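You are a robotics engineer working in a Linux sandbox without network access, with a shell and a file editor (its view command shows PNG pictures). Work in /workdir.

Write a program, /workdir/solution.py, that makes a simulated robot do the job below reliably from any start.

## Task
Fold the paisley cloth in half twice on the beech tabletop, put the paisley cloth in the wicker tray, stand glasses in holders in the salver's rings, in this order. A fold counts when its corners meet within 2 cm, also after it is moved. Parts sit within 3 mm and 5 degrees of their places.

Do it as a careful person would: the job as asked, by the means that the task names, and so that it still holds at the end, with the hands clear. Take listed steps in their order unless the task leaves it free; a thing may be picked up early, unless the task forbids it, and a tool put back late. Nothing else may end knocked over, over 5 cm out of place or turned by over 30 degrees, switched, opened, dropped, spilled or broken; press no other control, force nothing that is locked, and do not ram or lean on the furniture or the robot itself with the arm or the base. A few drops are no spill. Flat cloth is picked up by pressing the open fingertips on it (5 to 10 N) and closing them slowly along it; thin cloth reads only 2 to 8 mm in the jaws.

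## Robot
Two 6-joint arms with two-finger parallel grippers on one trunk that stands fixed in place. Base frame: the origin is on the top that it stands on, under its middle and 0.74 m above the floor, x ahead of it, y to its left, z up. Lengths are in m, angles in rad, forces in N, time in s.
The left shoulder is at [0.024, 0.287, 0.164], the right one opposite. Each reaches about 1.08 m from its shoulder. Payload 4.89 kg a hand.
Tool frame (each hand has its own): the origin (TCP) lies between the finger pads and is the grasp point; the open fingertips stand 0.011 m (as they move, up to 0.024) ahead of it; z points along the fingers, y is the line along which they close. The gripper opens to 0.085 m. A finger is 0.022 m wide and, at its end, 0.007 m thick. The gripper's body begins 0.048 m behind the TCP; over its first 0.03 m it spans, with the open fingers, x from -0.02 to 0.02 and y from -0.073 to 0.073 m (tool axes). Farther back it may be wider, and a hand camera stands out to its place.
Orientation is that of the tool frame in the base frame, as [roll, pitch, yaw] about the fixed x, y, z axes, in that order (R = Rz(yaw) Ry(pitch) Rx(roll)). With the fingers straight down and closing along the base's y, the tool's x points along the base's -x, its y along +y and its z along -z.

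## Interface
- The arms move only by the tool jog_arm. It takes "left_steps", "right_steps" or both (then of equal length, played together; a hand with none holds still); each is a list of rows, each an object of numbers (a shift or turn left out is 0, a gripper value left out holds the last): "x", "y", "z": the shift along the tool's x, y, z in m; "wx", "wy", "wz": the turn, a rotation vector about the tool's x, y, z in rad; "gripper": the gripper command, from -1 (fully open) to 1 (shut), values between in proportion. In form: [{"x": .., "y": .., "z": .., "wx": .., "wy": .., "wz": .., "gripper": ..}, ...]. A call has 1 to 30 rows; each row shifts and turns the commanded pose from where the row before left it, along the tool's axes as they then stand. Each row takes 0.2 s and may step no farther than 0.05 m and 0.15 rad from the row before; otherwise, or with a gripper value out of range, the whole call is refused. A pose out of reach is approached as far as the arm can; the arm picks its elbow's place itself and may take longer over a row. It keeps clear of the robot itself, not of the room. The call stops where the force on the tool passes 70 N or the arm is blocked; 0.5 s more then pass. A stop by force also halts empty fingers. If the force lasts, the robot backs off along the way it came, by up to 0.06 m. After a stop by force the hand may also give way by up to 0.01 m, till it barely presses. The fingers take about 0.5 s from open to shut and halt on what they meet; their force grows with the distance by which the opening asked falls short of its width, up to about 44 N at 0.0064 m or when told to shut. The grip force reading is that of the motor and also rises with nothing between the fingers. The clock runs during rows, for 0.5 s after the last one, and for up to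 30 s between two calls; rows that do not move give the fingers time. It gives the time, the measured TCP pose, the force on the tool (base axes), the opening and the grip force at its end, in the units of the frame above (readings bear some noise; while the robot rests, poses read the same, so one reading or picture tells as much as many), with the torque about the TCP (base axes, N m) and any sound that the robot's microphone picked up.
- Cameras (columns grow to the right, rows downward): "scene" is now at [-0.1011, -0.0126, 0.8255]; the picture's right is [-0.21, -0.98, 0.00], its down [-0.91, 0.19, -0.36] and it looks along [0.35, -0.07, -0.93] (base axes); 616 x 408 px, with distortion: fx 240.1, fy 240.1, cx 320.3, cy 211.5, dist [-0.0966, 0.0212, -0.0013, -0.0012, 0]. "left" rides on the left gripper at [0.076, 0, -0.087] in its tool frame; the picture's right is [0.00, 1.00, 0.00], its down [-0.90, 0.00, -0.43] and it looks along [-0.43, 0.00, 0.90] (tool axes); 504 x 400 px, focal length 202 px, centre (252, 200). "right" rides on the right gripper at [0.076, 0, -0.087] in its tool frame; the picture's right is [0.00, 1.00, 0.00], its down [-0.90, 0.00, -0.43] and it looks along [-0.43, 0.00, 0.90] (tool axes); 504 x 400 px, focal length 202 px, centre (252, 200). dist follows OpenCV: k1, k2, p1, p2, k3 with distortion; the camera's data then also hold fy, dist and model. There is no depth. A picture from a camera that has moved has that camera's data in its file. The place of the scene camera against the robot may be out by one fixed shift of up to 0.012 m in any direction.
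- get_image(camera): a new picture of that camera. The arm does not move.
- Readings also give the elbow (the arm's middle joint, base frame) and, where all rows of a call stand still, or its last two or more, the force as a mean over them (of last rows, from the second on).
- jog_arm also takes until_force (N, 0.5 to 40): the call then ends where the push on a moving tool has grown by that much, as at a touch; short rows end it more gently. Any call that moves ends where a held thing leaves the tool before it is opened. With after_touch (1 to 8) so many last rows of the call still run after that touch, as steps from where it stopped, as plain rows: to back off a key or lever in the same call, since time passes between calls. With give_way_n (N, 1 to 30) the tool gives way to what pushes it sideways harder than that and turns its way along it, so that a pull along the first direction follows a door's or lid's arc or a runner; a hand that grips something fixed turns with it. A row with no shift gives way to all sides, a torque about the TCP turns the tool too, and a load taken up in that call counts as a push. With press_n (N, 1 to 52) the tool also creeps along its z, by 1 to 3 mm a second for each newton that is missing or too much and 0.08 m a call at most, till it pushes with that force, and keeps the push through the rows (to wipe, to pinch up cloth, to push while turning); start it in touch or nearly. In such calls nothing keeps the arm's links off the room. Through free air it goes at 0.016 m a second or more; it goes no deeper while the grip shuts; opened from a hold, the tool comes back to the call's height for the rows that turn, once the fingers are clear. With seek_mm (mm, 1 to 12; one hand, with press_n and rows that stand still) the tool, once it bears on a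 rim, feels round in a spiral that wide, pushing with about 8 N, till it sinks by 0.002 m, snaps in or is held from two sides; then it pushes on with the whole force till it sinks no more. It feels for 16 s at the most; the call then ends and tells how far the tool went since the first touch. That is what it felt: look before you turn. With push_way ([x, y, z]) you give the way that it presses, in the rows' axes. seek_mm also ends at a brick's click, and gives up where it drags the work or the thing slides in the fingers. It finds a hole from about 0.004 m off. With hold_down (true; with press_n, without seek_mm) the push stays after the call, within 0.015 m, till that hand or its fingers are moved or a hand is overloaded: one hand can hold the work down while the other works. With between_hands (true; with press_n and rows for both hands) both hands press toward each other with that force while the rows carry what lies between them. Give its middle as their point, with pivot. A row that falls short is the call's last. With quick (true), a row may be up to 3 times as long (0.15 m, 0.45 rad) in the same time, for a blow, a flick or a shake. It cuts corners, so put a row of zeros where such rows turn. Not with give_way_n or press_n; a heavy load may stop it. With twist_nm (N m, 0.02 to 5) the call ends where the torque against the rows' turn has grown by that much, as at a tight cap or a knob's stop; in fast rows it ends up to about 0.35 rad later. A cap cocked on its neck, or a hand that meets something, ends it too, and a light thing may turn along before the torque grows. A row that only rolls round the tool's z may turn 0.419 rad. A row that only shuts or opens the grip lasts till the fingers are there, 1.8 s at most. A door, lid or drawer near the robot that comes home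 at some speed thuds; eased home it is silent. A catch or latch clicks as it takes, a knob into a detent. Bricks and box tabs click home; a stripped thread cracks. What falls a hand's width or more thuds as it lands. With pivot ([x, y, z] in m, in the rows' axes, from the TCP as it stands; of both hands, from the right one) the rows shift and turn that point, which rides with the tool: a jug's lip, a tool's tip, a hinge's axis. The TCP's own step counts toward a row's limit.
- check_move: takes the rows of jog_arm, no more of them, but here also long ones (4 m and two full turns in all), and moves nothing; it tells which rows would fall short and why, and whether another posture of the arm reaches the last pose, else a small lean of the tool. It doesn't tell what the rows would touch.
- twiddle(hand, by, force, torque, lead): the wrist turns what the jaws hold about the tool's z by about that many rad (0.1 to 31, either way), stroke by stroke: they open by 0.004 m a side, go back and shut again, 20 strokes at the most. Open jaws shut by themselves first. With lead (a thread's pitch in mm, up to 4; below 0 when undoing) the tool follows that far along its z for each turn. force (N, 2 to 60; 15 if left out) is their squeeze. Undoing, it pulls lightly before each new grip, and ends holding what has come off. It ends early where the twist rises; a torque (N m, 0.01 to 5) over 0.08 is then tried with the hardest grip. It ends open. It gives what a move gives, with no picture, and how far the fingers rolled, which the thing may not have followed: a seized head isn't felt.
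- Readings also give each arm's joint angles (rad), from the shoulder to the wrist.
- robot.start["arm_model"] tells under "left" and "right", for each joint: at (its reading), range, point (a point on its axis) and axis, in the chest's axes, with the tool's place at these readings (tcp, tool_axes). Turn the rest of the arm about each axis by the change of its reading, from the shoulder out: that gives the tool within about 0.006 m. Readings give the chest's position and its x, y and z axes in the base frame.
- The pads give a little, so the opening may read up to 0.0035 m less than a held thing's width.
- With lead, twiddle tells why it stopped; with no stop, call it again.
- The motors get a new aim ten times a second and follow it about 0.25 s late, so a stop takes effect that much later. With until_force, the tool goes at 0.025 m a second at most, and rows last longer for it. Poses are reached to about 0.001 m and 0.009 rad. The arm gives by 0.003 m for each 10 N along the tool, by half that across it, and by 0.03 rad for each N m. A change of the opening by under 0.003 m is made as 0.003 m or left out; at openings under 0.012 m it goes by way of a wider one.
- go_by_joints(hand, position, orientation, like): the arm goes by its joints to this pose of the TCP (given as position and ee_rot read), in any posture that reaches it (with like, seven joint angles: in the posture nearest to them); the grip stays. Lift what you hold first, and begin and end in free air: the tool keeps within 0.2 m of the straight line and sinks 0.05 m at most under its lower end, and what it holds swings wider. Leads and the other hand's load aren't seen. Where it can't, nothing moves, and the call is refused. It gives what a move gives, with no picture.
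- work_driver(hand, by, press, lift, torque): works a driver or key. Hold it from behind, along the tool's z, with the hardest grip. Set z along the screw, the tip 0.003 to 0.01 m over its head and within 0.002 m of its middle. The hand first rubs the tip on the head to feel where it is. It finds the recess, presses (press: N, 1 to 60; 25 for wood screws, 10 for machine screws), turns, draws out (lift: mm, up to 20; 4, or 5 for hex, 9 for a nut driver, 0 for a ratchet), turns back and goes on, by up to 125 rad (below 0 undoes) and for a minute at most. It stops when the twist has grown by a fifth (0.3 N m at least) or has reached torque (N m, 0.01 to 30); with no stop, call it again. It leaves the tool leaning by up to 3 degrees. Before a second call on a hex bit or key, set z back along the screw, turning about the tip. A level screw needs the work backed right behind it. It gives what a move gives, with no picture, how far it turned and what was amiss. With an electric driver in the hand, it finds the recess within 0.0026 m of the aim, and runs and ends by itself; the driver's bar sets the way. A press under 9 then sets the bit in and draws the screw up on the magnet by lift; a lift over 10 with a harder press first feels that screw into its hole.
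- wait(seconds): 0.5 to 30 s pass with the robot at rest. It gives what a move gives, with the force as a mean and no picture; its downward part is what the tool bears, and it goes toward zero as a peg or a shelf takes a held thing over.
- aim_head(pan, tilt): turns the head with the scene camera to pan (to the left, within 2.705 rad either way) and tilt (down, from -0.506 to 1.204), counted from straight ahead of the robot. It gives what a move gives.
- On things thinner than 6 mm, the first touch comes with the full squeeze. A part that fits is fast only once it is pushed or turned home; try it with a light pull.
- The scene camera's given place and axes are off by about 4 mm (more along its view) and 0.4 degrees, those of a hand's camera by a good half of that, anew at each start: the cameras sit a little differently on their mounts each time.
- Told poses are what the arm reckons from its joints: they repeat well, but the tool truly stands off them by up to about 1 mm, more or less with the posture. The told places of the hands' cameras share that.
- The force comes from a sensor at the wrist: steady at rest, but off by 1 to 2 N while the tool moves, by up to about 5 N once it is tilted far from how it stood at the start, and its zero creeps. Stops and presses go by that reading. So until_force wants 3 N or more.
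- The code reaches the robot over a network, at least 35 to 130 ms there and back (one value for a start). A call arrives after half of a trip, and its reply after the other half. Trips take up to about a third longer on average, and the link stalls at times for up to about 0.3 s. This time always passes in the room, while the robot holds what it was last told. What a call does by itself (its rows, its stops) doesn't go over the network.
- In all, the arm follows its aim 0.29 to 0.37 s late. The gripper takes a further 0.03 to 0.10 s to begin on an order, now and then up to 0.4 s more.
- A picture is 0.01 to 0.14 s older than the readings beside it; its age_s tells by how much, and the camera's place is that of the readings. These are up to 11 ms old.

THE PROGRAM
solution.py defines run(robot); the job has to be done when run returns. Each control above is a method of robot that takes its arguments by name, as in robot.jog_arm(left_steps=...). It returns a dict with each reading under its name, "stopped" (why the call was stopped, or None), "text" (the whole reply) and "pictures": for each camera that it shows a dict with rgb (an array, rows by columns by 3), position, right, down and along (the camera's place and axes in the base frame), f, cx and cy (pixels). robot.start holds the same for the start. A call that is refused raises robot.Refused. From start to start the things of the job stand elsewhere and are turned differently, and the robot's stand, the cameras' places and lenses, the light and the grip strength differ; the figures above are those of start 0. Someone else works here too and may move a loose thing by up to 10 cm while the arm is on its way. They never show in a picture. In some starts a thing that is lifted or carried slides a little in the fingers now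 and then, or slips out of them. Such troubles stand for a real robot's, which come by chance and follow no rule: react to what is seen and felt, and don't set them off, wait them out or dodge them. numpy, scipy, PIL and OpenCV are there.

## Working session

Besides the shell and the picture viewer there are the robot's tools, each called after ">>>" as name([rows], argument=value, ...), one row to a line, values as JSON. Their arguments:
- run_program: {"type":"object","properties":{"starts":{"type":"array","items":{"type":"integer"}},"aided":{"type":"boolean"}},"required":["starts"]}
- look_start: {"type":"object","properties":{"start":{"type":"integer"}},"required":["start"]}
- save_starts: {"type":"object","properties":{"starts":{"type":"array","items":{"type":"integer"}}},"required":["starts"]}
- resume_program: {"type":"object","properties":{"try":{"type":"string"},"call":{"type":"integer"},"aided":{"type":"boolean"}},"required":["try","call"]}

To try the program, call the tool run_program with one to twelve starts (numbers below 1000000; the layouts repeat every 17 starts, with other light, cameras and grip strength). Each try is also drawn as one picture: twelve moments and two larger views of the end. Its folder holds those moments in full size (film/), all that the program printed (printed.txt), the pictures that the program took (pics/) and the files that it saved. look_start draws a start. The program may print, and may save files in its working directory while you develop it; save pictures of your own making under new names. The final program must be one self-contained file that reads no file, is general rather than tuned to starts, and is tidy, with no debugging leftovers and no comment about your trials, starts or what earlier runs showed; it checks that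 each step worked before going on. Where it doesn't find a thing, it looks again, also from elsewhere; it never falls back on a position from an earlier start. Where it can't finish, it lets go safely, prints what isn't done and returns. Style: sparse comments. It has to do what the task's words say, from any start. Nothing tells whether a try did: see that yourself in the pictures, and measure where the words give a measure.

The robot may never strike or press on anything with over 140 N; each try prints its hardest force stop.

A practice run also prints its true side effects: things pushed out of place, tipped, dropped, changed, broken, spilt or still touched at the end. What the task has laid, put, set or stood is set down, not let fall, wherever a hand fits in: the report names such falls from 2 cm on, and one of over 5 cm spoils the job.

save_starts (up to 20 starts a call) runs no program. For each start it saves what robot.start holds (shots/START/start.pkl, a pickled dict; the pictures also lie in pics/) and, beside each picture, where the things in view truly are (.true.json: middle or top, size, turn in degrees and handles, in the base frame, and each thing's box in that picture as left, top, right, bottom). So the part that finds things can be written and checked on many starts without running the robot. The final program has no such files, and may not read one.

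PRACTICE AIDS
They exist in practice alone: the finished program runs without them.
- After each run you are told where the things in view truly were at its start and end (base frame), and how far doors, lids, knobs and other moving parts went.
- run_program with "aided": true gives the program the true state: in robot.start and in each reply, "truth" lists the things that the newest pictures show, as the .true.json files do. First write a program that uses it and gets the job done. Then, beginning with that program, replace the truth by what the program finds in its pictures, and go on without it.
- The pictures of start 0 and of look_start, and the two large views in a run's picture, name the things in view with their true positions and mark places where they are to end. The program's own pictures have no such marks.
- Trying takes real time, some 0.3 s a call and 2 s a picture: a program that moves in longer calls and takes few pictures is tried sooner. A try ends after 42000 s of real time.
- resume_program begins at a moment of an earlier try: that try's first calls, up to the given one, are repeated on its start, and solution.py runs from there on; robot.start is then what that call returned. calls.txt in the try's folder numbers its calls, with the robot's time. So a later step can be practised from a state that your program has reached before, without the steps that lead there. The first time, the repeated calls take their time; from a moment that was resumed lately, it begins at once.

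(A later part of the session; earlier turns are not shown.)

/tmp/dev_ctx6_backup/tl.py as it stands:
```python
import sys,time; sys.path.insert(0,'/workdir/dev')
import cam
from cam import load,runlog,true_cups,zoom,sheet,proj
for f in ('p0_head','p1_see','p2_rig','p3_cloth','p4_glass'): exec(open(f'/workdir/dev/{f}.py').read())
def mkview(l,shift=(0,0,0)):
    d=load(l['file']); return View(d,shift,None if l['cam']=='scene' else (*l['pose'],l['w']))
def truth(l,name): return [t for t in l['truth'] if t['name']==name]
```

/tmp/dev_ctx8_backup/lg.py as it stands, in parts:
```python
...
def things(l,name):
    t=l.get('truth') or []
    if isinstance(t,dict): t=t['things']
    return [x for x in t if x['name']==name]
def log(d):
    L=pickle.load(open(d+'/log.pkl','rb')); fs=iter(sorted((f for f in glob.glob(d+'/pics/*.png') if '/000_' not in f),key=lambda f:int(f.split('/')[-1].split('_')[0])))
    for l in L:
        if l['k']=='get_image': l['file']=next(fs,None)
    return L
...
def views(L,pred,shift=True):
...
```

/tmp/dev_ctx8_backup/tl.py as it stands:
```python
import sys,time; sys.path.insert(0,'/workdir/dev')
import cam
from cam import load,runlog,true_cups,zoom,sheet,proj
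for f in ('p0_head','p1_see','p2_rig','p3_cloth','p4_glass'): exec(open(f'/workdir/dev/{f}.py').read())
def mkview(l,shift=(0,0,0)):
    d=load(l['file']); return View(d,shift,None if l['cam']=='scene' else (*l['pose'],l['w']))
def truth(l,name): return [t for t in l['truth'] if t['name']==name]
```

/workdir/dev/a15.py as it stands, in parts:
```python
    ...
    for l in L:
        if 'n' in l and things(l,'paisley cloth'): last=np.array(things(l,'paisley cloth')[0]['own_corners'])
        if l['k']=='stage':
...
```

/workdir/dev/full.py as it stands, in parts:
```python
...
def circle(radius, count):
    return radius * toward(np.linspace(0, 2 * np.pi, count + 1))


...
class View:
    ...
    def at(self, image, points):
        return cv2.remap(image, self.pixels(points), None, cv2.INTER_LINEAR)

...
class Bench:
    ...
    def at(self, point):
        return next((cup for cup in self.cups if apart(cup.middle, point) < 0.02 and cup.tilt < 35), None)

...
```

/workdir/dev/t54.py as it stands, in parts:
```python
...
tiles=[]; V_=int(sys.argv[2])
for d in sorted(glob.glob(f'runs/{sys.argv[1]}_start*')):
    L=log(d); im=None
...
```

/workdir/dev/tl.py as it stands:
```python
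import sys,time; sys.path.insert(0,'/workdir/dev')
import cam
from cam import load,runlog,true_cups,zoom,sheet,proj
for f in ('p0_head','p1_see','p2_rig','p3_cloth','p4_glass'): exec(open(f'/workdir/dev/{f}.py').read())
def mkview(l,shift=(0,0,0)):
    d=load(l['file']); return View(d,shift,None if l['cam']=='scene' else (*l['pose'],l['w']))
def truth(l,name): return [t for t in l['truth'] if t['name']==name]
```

View /tmp/m5.png

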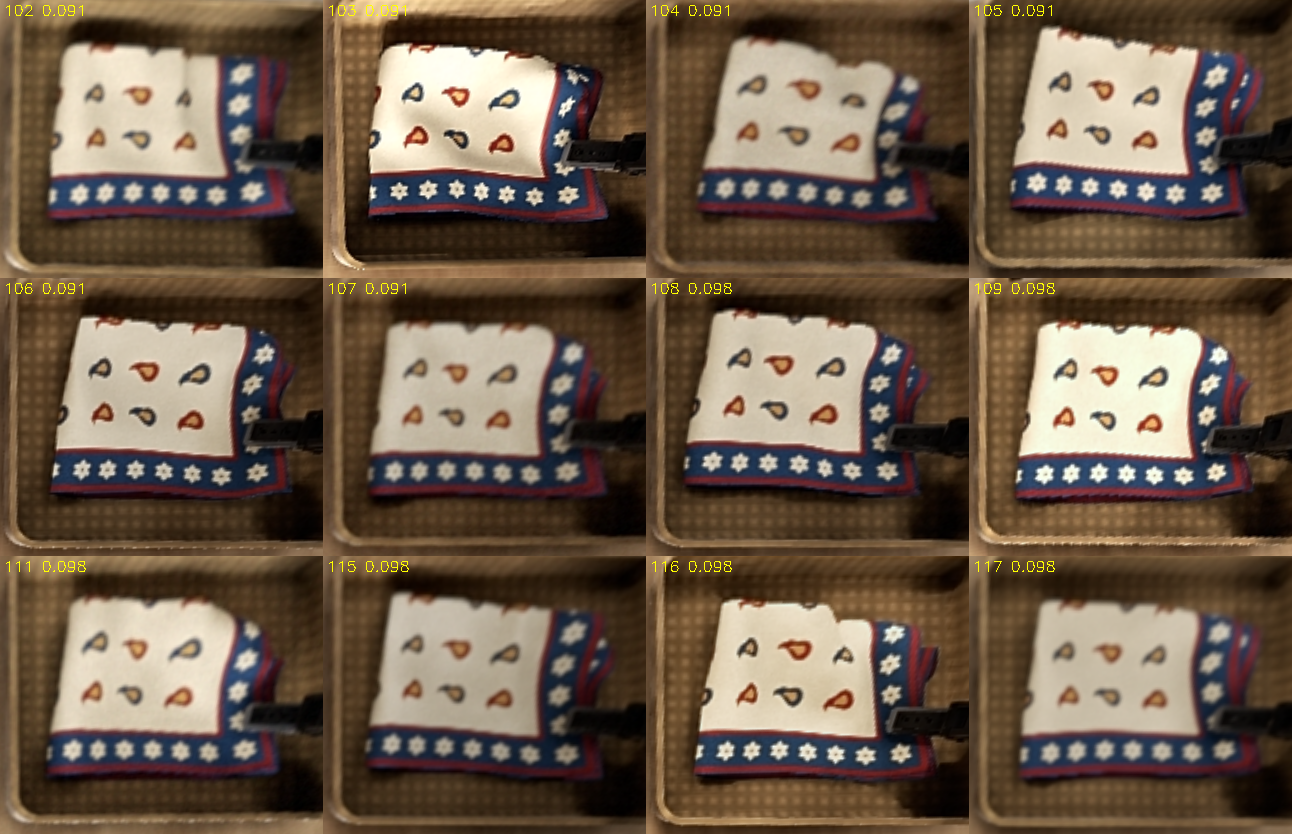

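View /tmp/m.png

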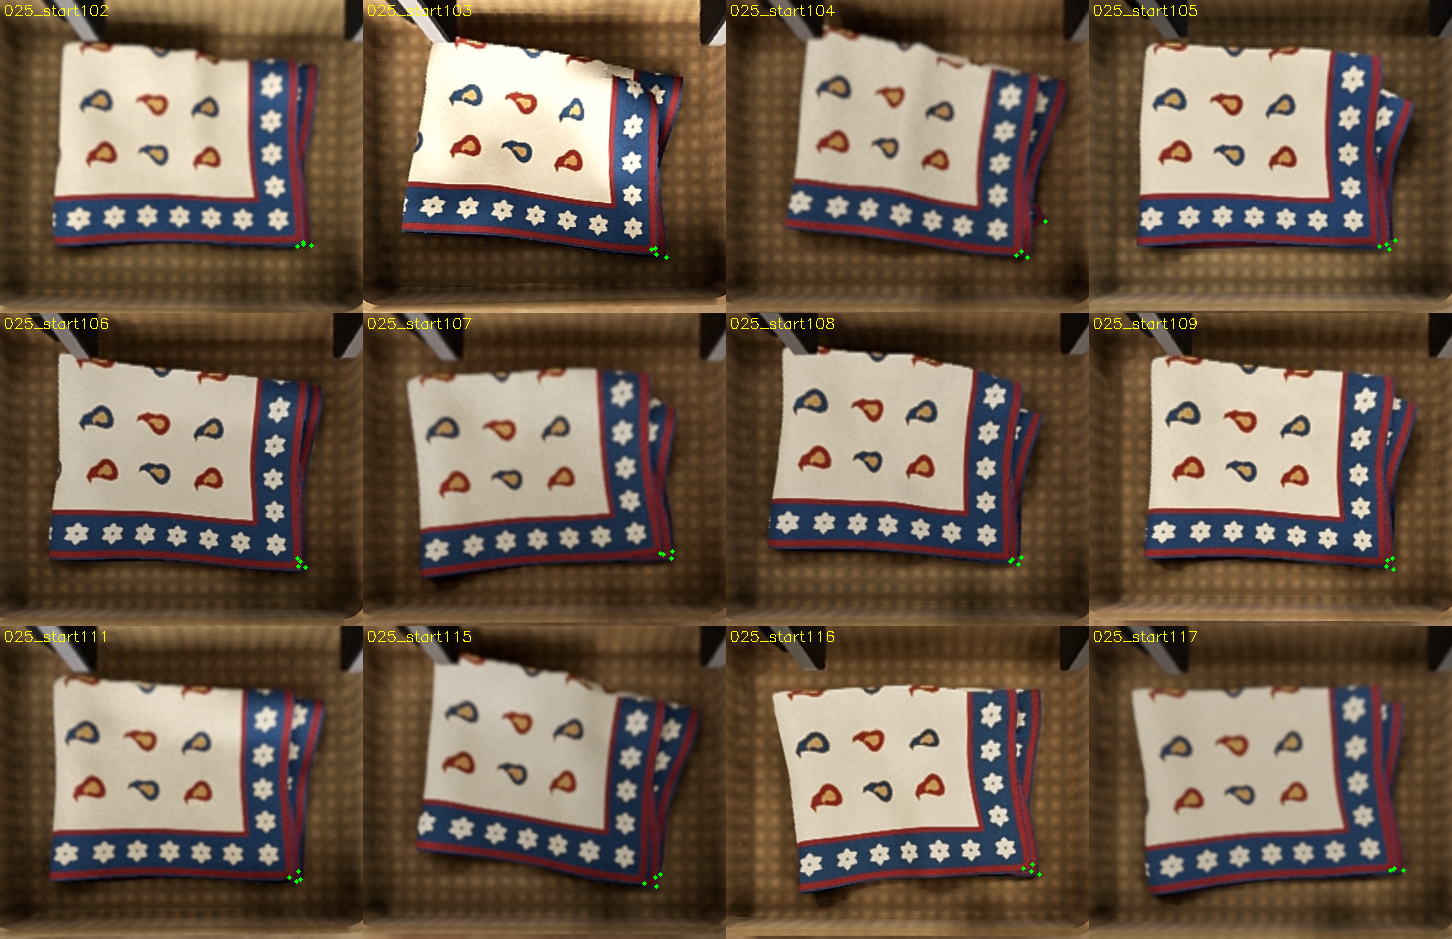

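```bash
cd /workdir/dev; cat > t55.py <<'E'
from lg import *
from tl import *
import cv2
S=[]
for d in sorted(glob.glob(f'runs/{sys.argv[1]}_start*')):
    L=log(d); im=None
    for l in L:
        if l['k']=='get_image' and l['kw']['camera']=='right': im=l
        if l['k']=='trial' and l['j']<6:
            ll=im; c=np.array(things(ll,'paisley cloth')[0]['own_corners'])
            S.append((np.linalg.norm(c[2]-c[3]),d[-3:],l['v'],views(L,lambda x:x is ll)[0],c))
S.sort(key=lambda s:-s[0]); tiles=[]
for e,s,v,view,c in S[:9]+S[14:22:2]+S[40::16]:
    t=np.uint8(np.clip(view.rgb,0,255)).copy()
    for k,p in enumerate(view.project(c)): cv2.circle(t,tuple(int(x) for x in p[:2]),3,(0,255,0) if k==2 else (255,0,255),1)
    t=t[120:400,100:400].copy(); cv2.putText(t,f'{s} v{v} {e*1000:.0f}',(3,15),0,.5,(255,255,0)); tiles.append(t)
tiles+=[0*tiles[0]]*(-len(tiles)%5)
cv2.imwrite('/tmp/m.png',np.vstack([np.hstack(tiles[k:k+5]) for k in range(0,len(tiles),5)])[...,::-1])
E
sed -n 1,110p p1_see.py; python3 t55.py 025
```

```text
# ---------------------------------------------------------------- pictures

class View:
    """A picture in which points of the room can be looked up."""

    def __init__(self, picture, shift=(0, 0, 0), hand=None, balance=1):
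        self.picture = picture
        self.axes = np.array([picture[k] for k in ('right', 'down', 'along')], float)
        self.origin = np.array(picture['position']) + np.asarray(shift) @ self.axes
        self.rgb = np.asarray(picture['rgb'] * balance, np.float32)
        self.clear = self.past_fingers(*hand) if hand else np.ones(self.rgb.shape[:2], np.float32)

    def past_fingers(self, tcp, axes, opening):
        p = self.picture
        row, col = np.indices(self.rgb.shape[:2]) + 0.5
        rays = np.dstack([(col - p['cx']) / p['f'], (row - p['cy']) / p['f'], np.ones_like(col)]) @ self.axes @ axes
        eye = (np.array(p['position']) - tcp) @ axes
        hidden = np.zeros(col.shape, bool)
        for face in (0.013, 0.0, -0.013):
            hit = eye + rays * ((face - eye[0]) / np.minimum(rays[..., :1], -1e-6))
            off, depth = abs(hit[..., 1]) - opening / 2, hit[..., 2]
            finger = (off > -0.003 - 0.6 * np.maximum(-0.025 - depth, 0)) & (off < 0.018 + 1.3 * np.maximum(-0.015 - depth, 0))
            hidden |= finger & (depth < fingertip(opening) + 0.004) | (depth < -0.042)
        return np.float32(~hidden)

    def pixels(self, points):
        p = self.picture
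        q = (points - self.origin) @ self.axes.T
        depth = np.maximum(q[..., 2], 1e-3)
        x, y = np.clip(q[..., 0] / depth, -2, 2), np.clip(q[..., 1] / depth, -2, 2)
        if 'dist' in p:
            k1, k2, p1, p2, k3 = p['dist']
            r = x * x + y * y
            g = 1 + r * (k1 + r * (k2 + r * k3))
            x, y = x * g + 2 * p1 * x * y + p2 * (r + 2 * x * x), y * g + p1 * (r + 2 * y * y) + 2 * p2 * x * y
        return np.stack([p['cx'] + p['f'] * x, p['cy'] + p.get('fy', p['f']) * y], -1).astype(np.float32) - 0.5

    def at(self, image, points):
        return cv2.remap(image, self.pixels(points), None, cv2.INTER_LINEAR)

    @cached_property
    def edges(self):
        return np.dstack([edge_field(self.rgb) * self.clear[..., None], self.clear])

    @cached_property
    def grey(self):
        return cv2.GaussianBlur(np.log(self.rgb + 25).mean(2), None, 1.0)

    @cached_property
    def ruby(self):
        r, g, b = cv2.split(cv2.GaussianBlur(np.log(self.rgb + 8), None, 1.0))
        return np.clip((r + b - 2 * g - 0.05) / 0.15, 0, 1) * np.clip((r - b) / 0.1, 0, 1) * self.clear

    @cached_property
    def sheen(self):
        """Channels in which silver and gold stand out."""
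        r, g, b = cv2.split(cv2.GaussianBlur(np.log(self.rgb + 20), None, 0.6))
        return {'holder': b, 'glass': 1.5 * (g - b)}

    @cached_property
    def dyed(self):
        """The blue and the red of the cloth's border."""
        r, g, b = cv2.split(cv2.GaussianBlur(np.log(self.rgb + 8), None, 0.5))
        return np.clip(np.maximum((b - g - 0.09) / 0.24, (r - g - 0.45) / 0.4), 0, 1) * self.clear

    def across(self, image, strokes):
        """An image's values on each stroke and just to either side of it."""
        ends = self.pixels(strokes)
        middle, run = ends.mean(-2), unit(ends[..., 1, :] - ends[..., 0, :])
        reach = np.maximum(1.8, 0.0025 * self.picture['f'] / np.linalg.norm(strokes[:, :1, 0] - self.origin, axis=-1))
        side = np.float32(run[..., ::-1] * [1, -1] * reach[..., None])
        return [cv2.remap(image, middle + k * side, None, cv2.INTER_LINEAR) for k in (0, 1, -1)]

    def agreement(self, strokes):
        """How well an edge runs along each stroke, and whether that stroke is in sight."""
        ends = self.pixels(strokes)
        dx, dy = np.moveaxis(ends[..., 1, :] - ends[..., 0, :], -1, 0)
        cos, sin, seen = np.moveaxis(cv2.remap(self.edges, ends.mean(-2), None, cv2.INTER_LINEAR), -1, 0)
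        return (cos * (dx * dx - dy * dy) + 2 * sin * dx * dy) / (dx * dx + dy * dy + 1e-9), seen


def edge_field(rgb):
    """Edge direction as a doubled angle, fading out with contrast."""
    smooth = cv2.GaussianBlur(np.log(rgb + 25), None, 0.7)
    gx, gy = (cv2.Sobel(smooth, -1, *order, scale=1 / 8) for order in ((1, 0), (0, 1)))
    tensor = np.dstack([(gy * gy - gx * gx).mean(2), -2 * (gx * gy).mean(2), (gx * gx + gy * gy).mean(2)])
    tensor = cv2.GaussianBlur(tensor, None, 0.8)
    strength = tensor[..., 2:] + 1e-9
    return tensor[..., :2] / (strength + 0.04 * np.sqrt(strength))


def fingertip(opening):
    return np.interp(opening, [0, 0.02, 0.04, 0.06, 0.085], [0.0245, 0.0242, 0.0228, 0.019, 0.011])


def in_parts(score, poses):
    return np.concatenate([score(part) for part in np.array_split(poses, len(poses) // 4000 + 1)])


def match(views, model, poses):
    """How far the views confirm a model's outline, for each pose: 0 is chance, 1 a perfect drawing."""
    total = sight = 0
    for view in views:
        agree, shown = view.agreement(model(poses, view.origin))
        total, sight = total + (agree - 0.15 * shown).mean(1), sight + shown.mean(1)
    return total / np.maximum(sight, 0.75)


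def refine(score, pose, spread, rounds=14):Traceback (most recent call last):
  File "/workdir/dev/t55.py", line 15, in <module>
    for k,p in enumerate(view.project(c)): cv2.circle(t,tuple(int(x) for x in p[:2]),3,(0,255,0) if k==2 else (255,0,255),1)
                         ^^^^^^^^^^^^
AttributeError: 'View' object has no attribute 'project'
```

```bash
cd /workdir/dev; sed -i 's/view.project(c)/view.pixels(c)/' t55.py; python3 t55.py 025
```

```text
(no output)
```

View /tmp/m.png

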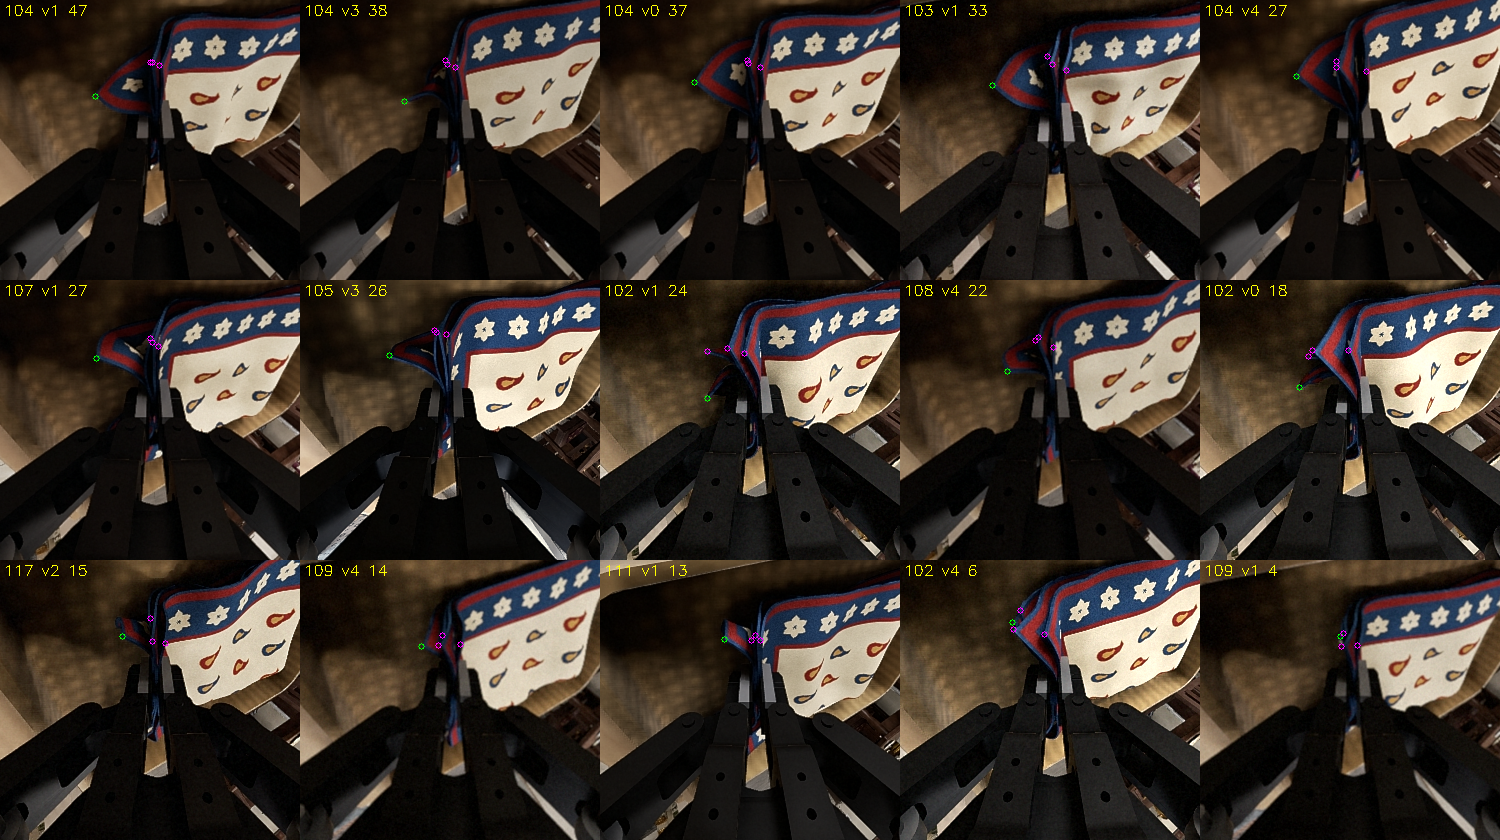

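```bash
cd /workdir/dev; cat > t56.py <<'E'
from lg import *
from tl import *
import cv2
S=[]
for d in sorted(glob.glob(f'runs/{sys.argv[1]}_start*')):
    L=log(d); im=None; st={}
    for l in L:
        st.update(l)
        if l['k']=='get_image' and l['kw']['camera']=='right': im=l
        if l['k']=='trial' and l['j']<6:
            ll=im; c=np.array(things(ll,'paisley cloth')[0]['own_corners'])
            A=Rotation.from_euler('xyz',st['right_ee_rot']).as_matrix(); p=np.array(st['right_position'])
            view=views(L,lambda x:x is ll)[0]
            y,z=np.meshgrid(np.arange(-.04,-.005,.001),np.arange(-.015,.03,.001))
            P=p+np.dstack([0*y+.04,y,z])@A.T
            r,g,b=cv2.split(cv2.GaussianBlur(np.log(view.rgb+4),None,.8))
            D=view.at(view.dyed,P); D2=view.at(np.float32((b-g>.1)|(r-g>.55))*view.clear,P)
            f=lambda D: -y[0][np.argmax(np.r_[D.sum(0)[:-1]>1.5,True])]*1000
            S.append((np.linalg.norm(c[2]-c[3])*1000,max(np.linalg.norm(a-b) for a in c for b in c)*1000,d[-3:],l['v'],((c[2]-p)@A*1000).round(),f(D),f(D2),D[:,:23].sum(),D2[:,:23].sum()))
S.sort(key=lambda s:-s[0])
for s in S: 
    if s[0]>9 or s[5]>13 or s[6]>13: print('%2d %2d %s v%d %s  reach %2d %2d  area %3d %3d'%s)
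E
python3 t56.py 025
```

```text
47 52 104 v1 [ 19. -33.  13.]  reach 19 19  area  31  36
38 43 104 v3 [ 19. -27.   6.]  reach 11 14  area   0   0
36 42 104 v0 [ 29. -31.   8.]  reach 24 24  area 273 298
33 42 103 v1 [ 31. -33.   5.]  reach 36 40  area 465 588
27 39 104 v4 [ 34. -29.   5.]  reach 26 26  area 355 382
27 30 107 v1 [ 36. -26.  -3.]  reach 40 40  area 384 484
25 32 105 v3 [ 36. -27.   0.]  reach 24 24  area 175 195
24 37 102 v1 [ 13. -24.  -4.]  reach 20 20  area  18  23
22 26 108 v4 [ 27. -20.  -1.]  reach 18 40  area  17  28
21 25 108 v0 [ 30. -19.   0.]  reach 18 40  area  15  43
21 24 108 v1 [ 30. -18.  -2.]  reach 40 40  area   7  63
21 24 107 v2 [ 35. -23.  -8.]  reach 26 40  area 357 408
20 23 108 v2 [ 30. -19.  -4.]  reach 16 40  area   2  19
18 26 107 v4 [ 39. -25.  -0.]  reach 24 40  area 286 310
17 37 102 v0 [ 18. -28.  -3.]  reach 17 17  area   6   9
15 19 115 v2 [ 33. -15.  -5.]  reach 17 40  area  13  65
14 20 117 v2 [ 37. -16.  -5.]  reach 19 40  area  31  55
14 22 105 v2 [ 43. -24.   1.]  reach 24 24  area 206 218
13 23 109 v4 [ 31. -15.  -1.]  reach 10 38  area   1   4
13 20 107 v0 [ 44. -18.  -5.]  reach 19 40  area  65  98
13 16 111 v1 [ 39. -15.  -3.]  reach 17 40  area  16  72
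13 17 111 v4 [ 40. -14.  -4.]  reach 16 16  area   0   0
13 24 103 v2 [ 41. -19.  -5.]  reach 19 23  area  46  70
12 24 104 v5 [ 43. -20.  -4.]  reach 21 21  area 108 124
11 13 111 v2 [ 41. -12.  -6.]  reach 19 19  area  32  38
10 28 104 v2 [ 43. -20.  -6.]  reach 21 21  area 117 133
10 32 102 v2 [ 31. -25.  -3.]  reach 22 22  area 104 125
 9 18 116 v4 [ 36. -13.  -2.]  reach 13 13  area   0   0
 9 18 116 v1 [ 37. -10.  -3.]  reach 12 39  area   0   4
 9 18 116 v2 [ 37. -12.  -3.]  reach 15 15  area   0   1
 8 11 111 v0 [43. -8. -4.]  reach 14 39  area   3  65
 8  9 111 v3 [43. -7. -4.]  reach  8 40  area   1  34
 8 15 107 v3 [ 45. -14.  -4.]  reach 16 40  area   2  23
 8 14 107 v5 [ 45. -13.  -6.]  reach 14 14  area   0   0
 7 17 109 v0 [ 35. -10.  -1.]  reach 40 40  area   4  23
 7 16 109 v5 [ 36. -10.  -2.]  reach  7 40  area   2  13
 7 13 117 v5 [42. -7. -4.]  reach  7 40  area   1   9
 6 14 117 v1 [42. -6. -3.]  reach 40 40  area   3  16
 6 17 102 v4 [ 43. -18.  -5.]  reach 19 19  area  78  88
 5 17 102 v3 [ 44. -12.  -4.]  reach 14 14  area   0   0
 5 15 109 v3 [36. -9. -2.]  reach  6 40  area   1   8
 5 17 102 v5 [ 44. -15.  -5.]  reach 16 16  area   0   1
 5 15 117 v4 [41. -9. -4.]  reach 12 40  area   2  19
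 5 12 115 v1 [40. -8. -0.]  reach 14 40  area   6  50
 5 17 103 v5 [47. -9. -1.]  reach 12 13  area   0   0
 4 17 103 v0 [47. -8.  1.]  reach 10 14  area   0   0
 4 14 117 v0 [42. -6. -3.]  reach 38 40  area   5  39
 4 14 106 v3 [44. -3. -6.]  reach  5 40  area   2  22
 4 15 117 v3 [41. -8. -3.]  reach  8 40  area   4  32
 4  8 105 v4 [ 47. -12.  -3.]  reach 15 15  area   0   0
 3 11 108 v5 [41. -5.  1.]  reach  7 40  area   0   4
 3 15 109 v1 [37. -5. -1.]  reach  5 40  area   3  17
 3 14 109 v2 [37. -6. -2.]  reach  8 40  area   1   9
 3 10 115 v3 [40. -6. -1.]  reach 36 40  area   8  84
 3 10 115 v5 [40. -5. -2.]  reach  8 40  area   3  27
 3 14 116 v5 [39. -6. -4.]  reach  6 37  area   0  10
 3 11 108 v3 [42. -6.  1.]  reach  7 40  area   3  31
 3 16 103 v3 [47. -9.  1.]  reach 12 20  area   1   7
 3 14 106 v0 [45. -4. -6.]  reach  5 40  area   1  18
 3 13 106 v1 [45. -1. -5.]  reach  5 40  area   1   7
 3  9 115 v4 [40. -6. -2.]  reach 37 40  area  11 117
 2 14 116 v3 [40. -4. -3.]  reach  5 40  area   0   7
 2 20 103 v4 [ 47. -11.   0.]  reach 14 18  area   0   6
 2 10 115 v0 [40. -5. -1.]  reach  7 40  area   7  92
```

```bash
cd /workdir/dev; python3 - <<'E'
s=open('t56.py').read()
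a=s.index("            y,z=np"); b=s.index("S.sort")
s=s[:a]+'''            y,z=np.meshgrid(np.arange(-.035,-.0149,.001),np.arange(-.01,.03,.001))
            P=p+np.dstack([0*y+.04,y,z])@A.T
            r,g,b=cv2.split(np.log(cv2.GaussianBlur(view.rgb,None,1)+4))
            D=view.at(np.float32(b-r>0)*view.clear,P); D2=view.at(np.float32(b-r>.1)*view.clear,P)
            S.append((np.linalg.norm(c[2]-c[3])*1000,max(np.linalg.norm(a-b) for a in c for b in c)*1000,d[-3:],l['v'],((c[2]-p)@A*1000).round(),D.sum(),D2.sum(),D[:,:-3].sum(),view.at(view.dyed,P).sum()))
'''+s[b:].replace('s[0]>9 or s[5]>13 or s[6]>13','s[0]>13 or s[5]>3 or s[8]>20')
open('t56.py','w').write(s)
E
python3 t56.py 025
```

```text
47 52 104 v1 [ 19. -33.  13.]  reach 12  8  area   0  68
38 43 104 v3 [ 19. -27.   6.]  reach  0  0  area   0   0
36 42 104 v0 [ 29. -31.   8.]  reach 101 80  area  42 357
33 42 103 v1 [ 31. -33.   5.]  reach 241 224  area 152 532
27 39 104 v4 [ 34. -29.   5.]  reach 156 140  area  84 451
27 30 107 v1 [ 36. -26.  -3.]  reach 145 129  area  88 477
25 32 105 v3 [ 36. -27.   0.]  reach 75 70  area  36 252
24 37 102 v1 [ 13. -24.  -4.]  reach 25 23  area  18  44
22 26 108 v4 [ 27. -20.  -1.]  reach  0  0  area   0  55
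21 25 108 v0 [ 30. -19.   0.]  reach  3  1  area   3  51
21 24 108 v1 [ 30. -18.  -2.]  reach  0  0  area   0   3
21 24 107 v2 [ 35. -23.  -8.]  reach 154 135  area  92 432
20 23 108 v2 [ 30. -19.  -4.]  reach  0  0  area   0   9
18 26 107 v4 [ 39. -25.  -0.]  reach 126 119  area  93 399
17 37 102 v0 [ 18. -28.  -3.]  reach 102 99  area  10  85
15 19 115 v2 [ 33. -15.  -5.]  reach  0  0  area   0  28
14 20 117 v2 [ 37. -16.  -5.]  reach 53 47  area  32  81
14 22 105 v2 [ 43. -24.   1.]  reach 122 113  area  98 322
13 23 109 v4 [ 31. -15.  -1.]  reach  0  0  area   0   0
13 20 107 v0 [ 44. -18.  -5.]  reach 94 82  area  75 172
13 16 111 v1 [ 39. -15.  -3.]  reach 73 65  area  14  78
13 17 111 v4 [ 40. -14.  -4.]  reach 58 56  area   0  50
13 24 103 v2 [ 41. -19.  -5.]  reach 130 124  area  51 146
12 24 104 v5 [ 43. -20.  -4.]  reach 98 89  area  80 217
11 13 111 v2 [ 41. -12.  -6.]  reach 53 49  area  24  77
10 28 104 v2 [ 43. -20.  -6.]  reach 112 99  area 101 234
10 32 102 v2 [ 31. -25.  -3.]  reach 67 60  area  51 141
 9 18 116 v2 [ 37. -12.  -3.]  reach 13 10  area   0  12
 8 11 111 v0 [43. -8. -4.]  reach  9  0  area   0  13
 8 15 107 v3 [ 45. -14.  -4.]  reach 68 62  area   5  67
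 8 14 107 v5 [ 45. -13.  -6.]  reach 28 26  area   0  17
 6 17 102 v4 [ 43. -18.  -5.]  reach 170 162  area  95 195
 5 17 102 v3 [ 44. -12.  -4.]  reach  6  5  area   0   1
 5 17 102 v5 [ 44. -15.  -5.]  reach 96 91  area   4  75
 5 12 115 v1 [40. -8. -0.]  reach 13  2  area   0  16
 4  8 105 v4 [ 47. -12.  -3.]  reach 26 24  area   0  19
 2 20 103 v4 [ 47. -11.   0.]  reach  8  8  area   0   7
```

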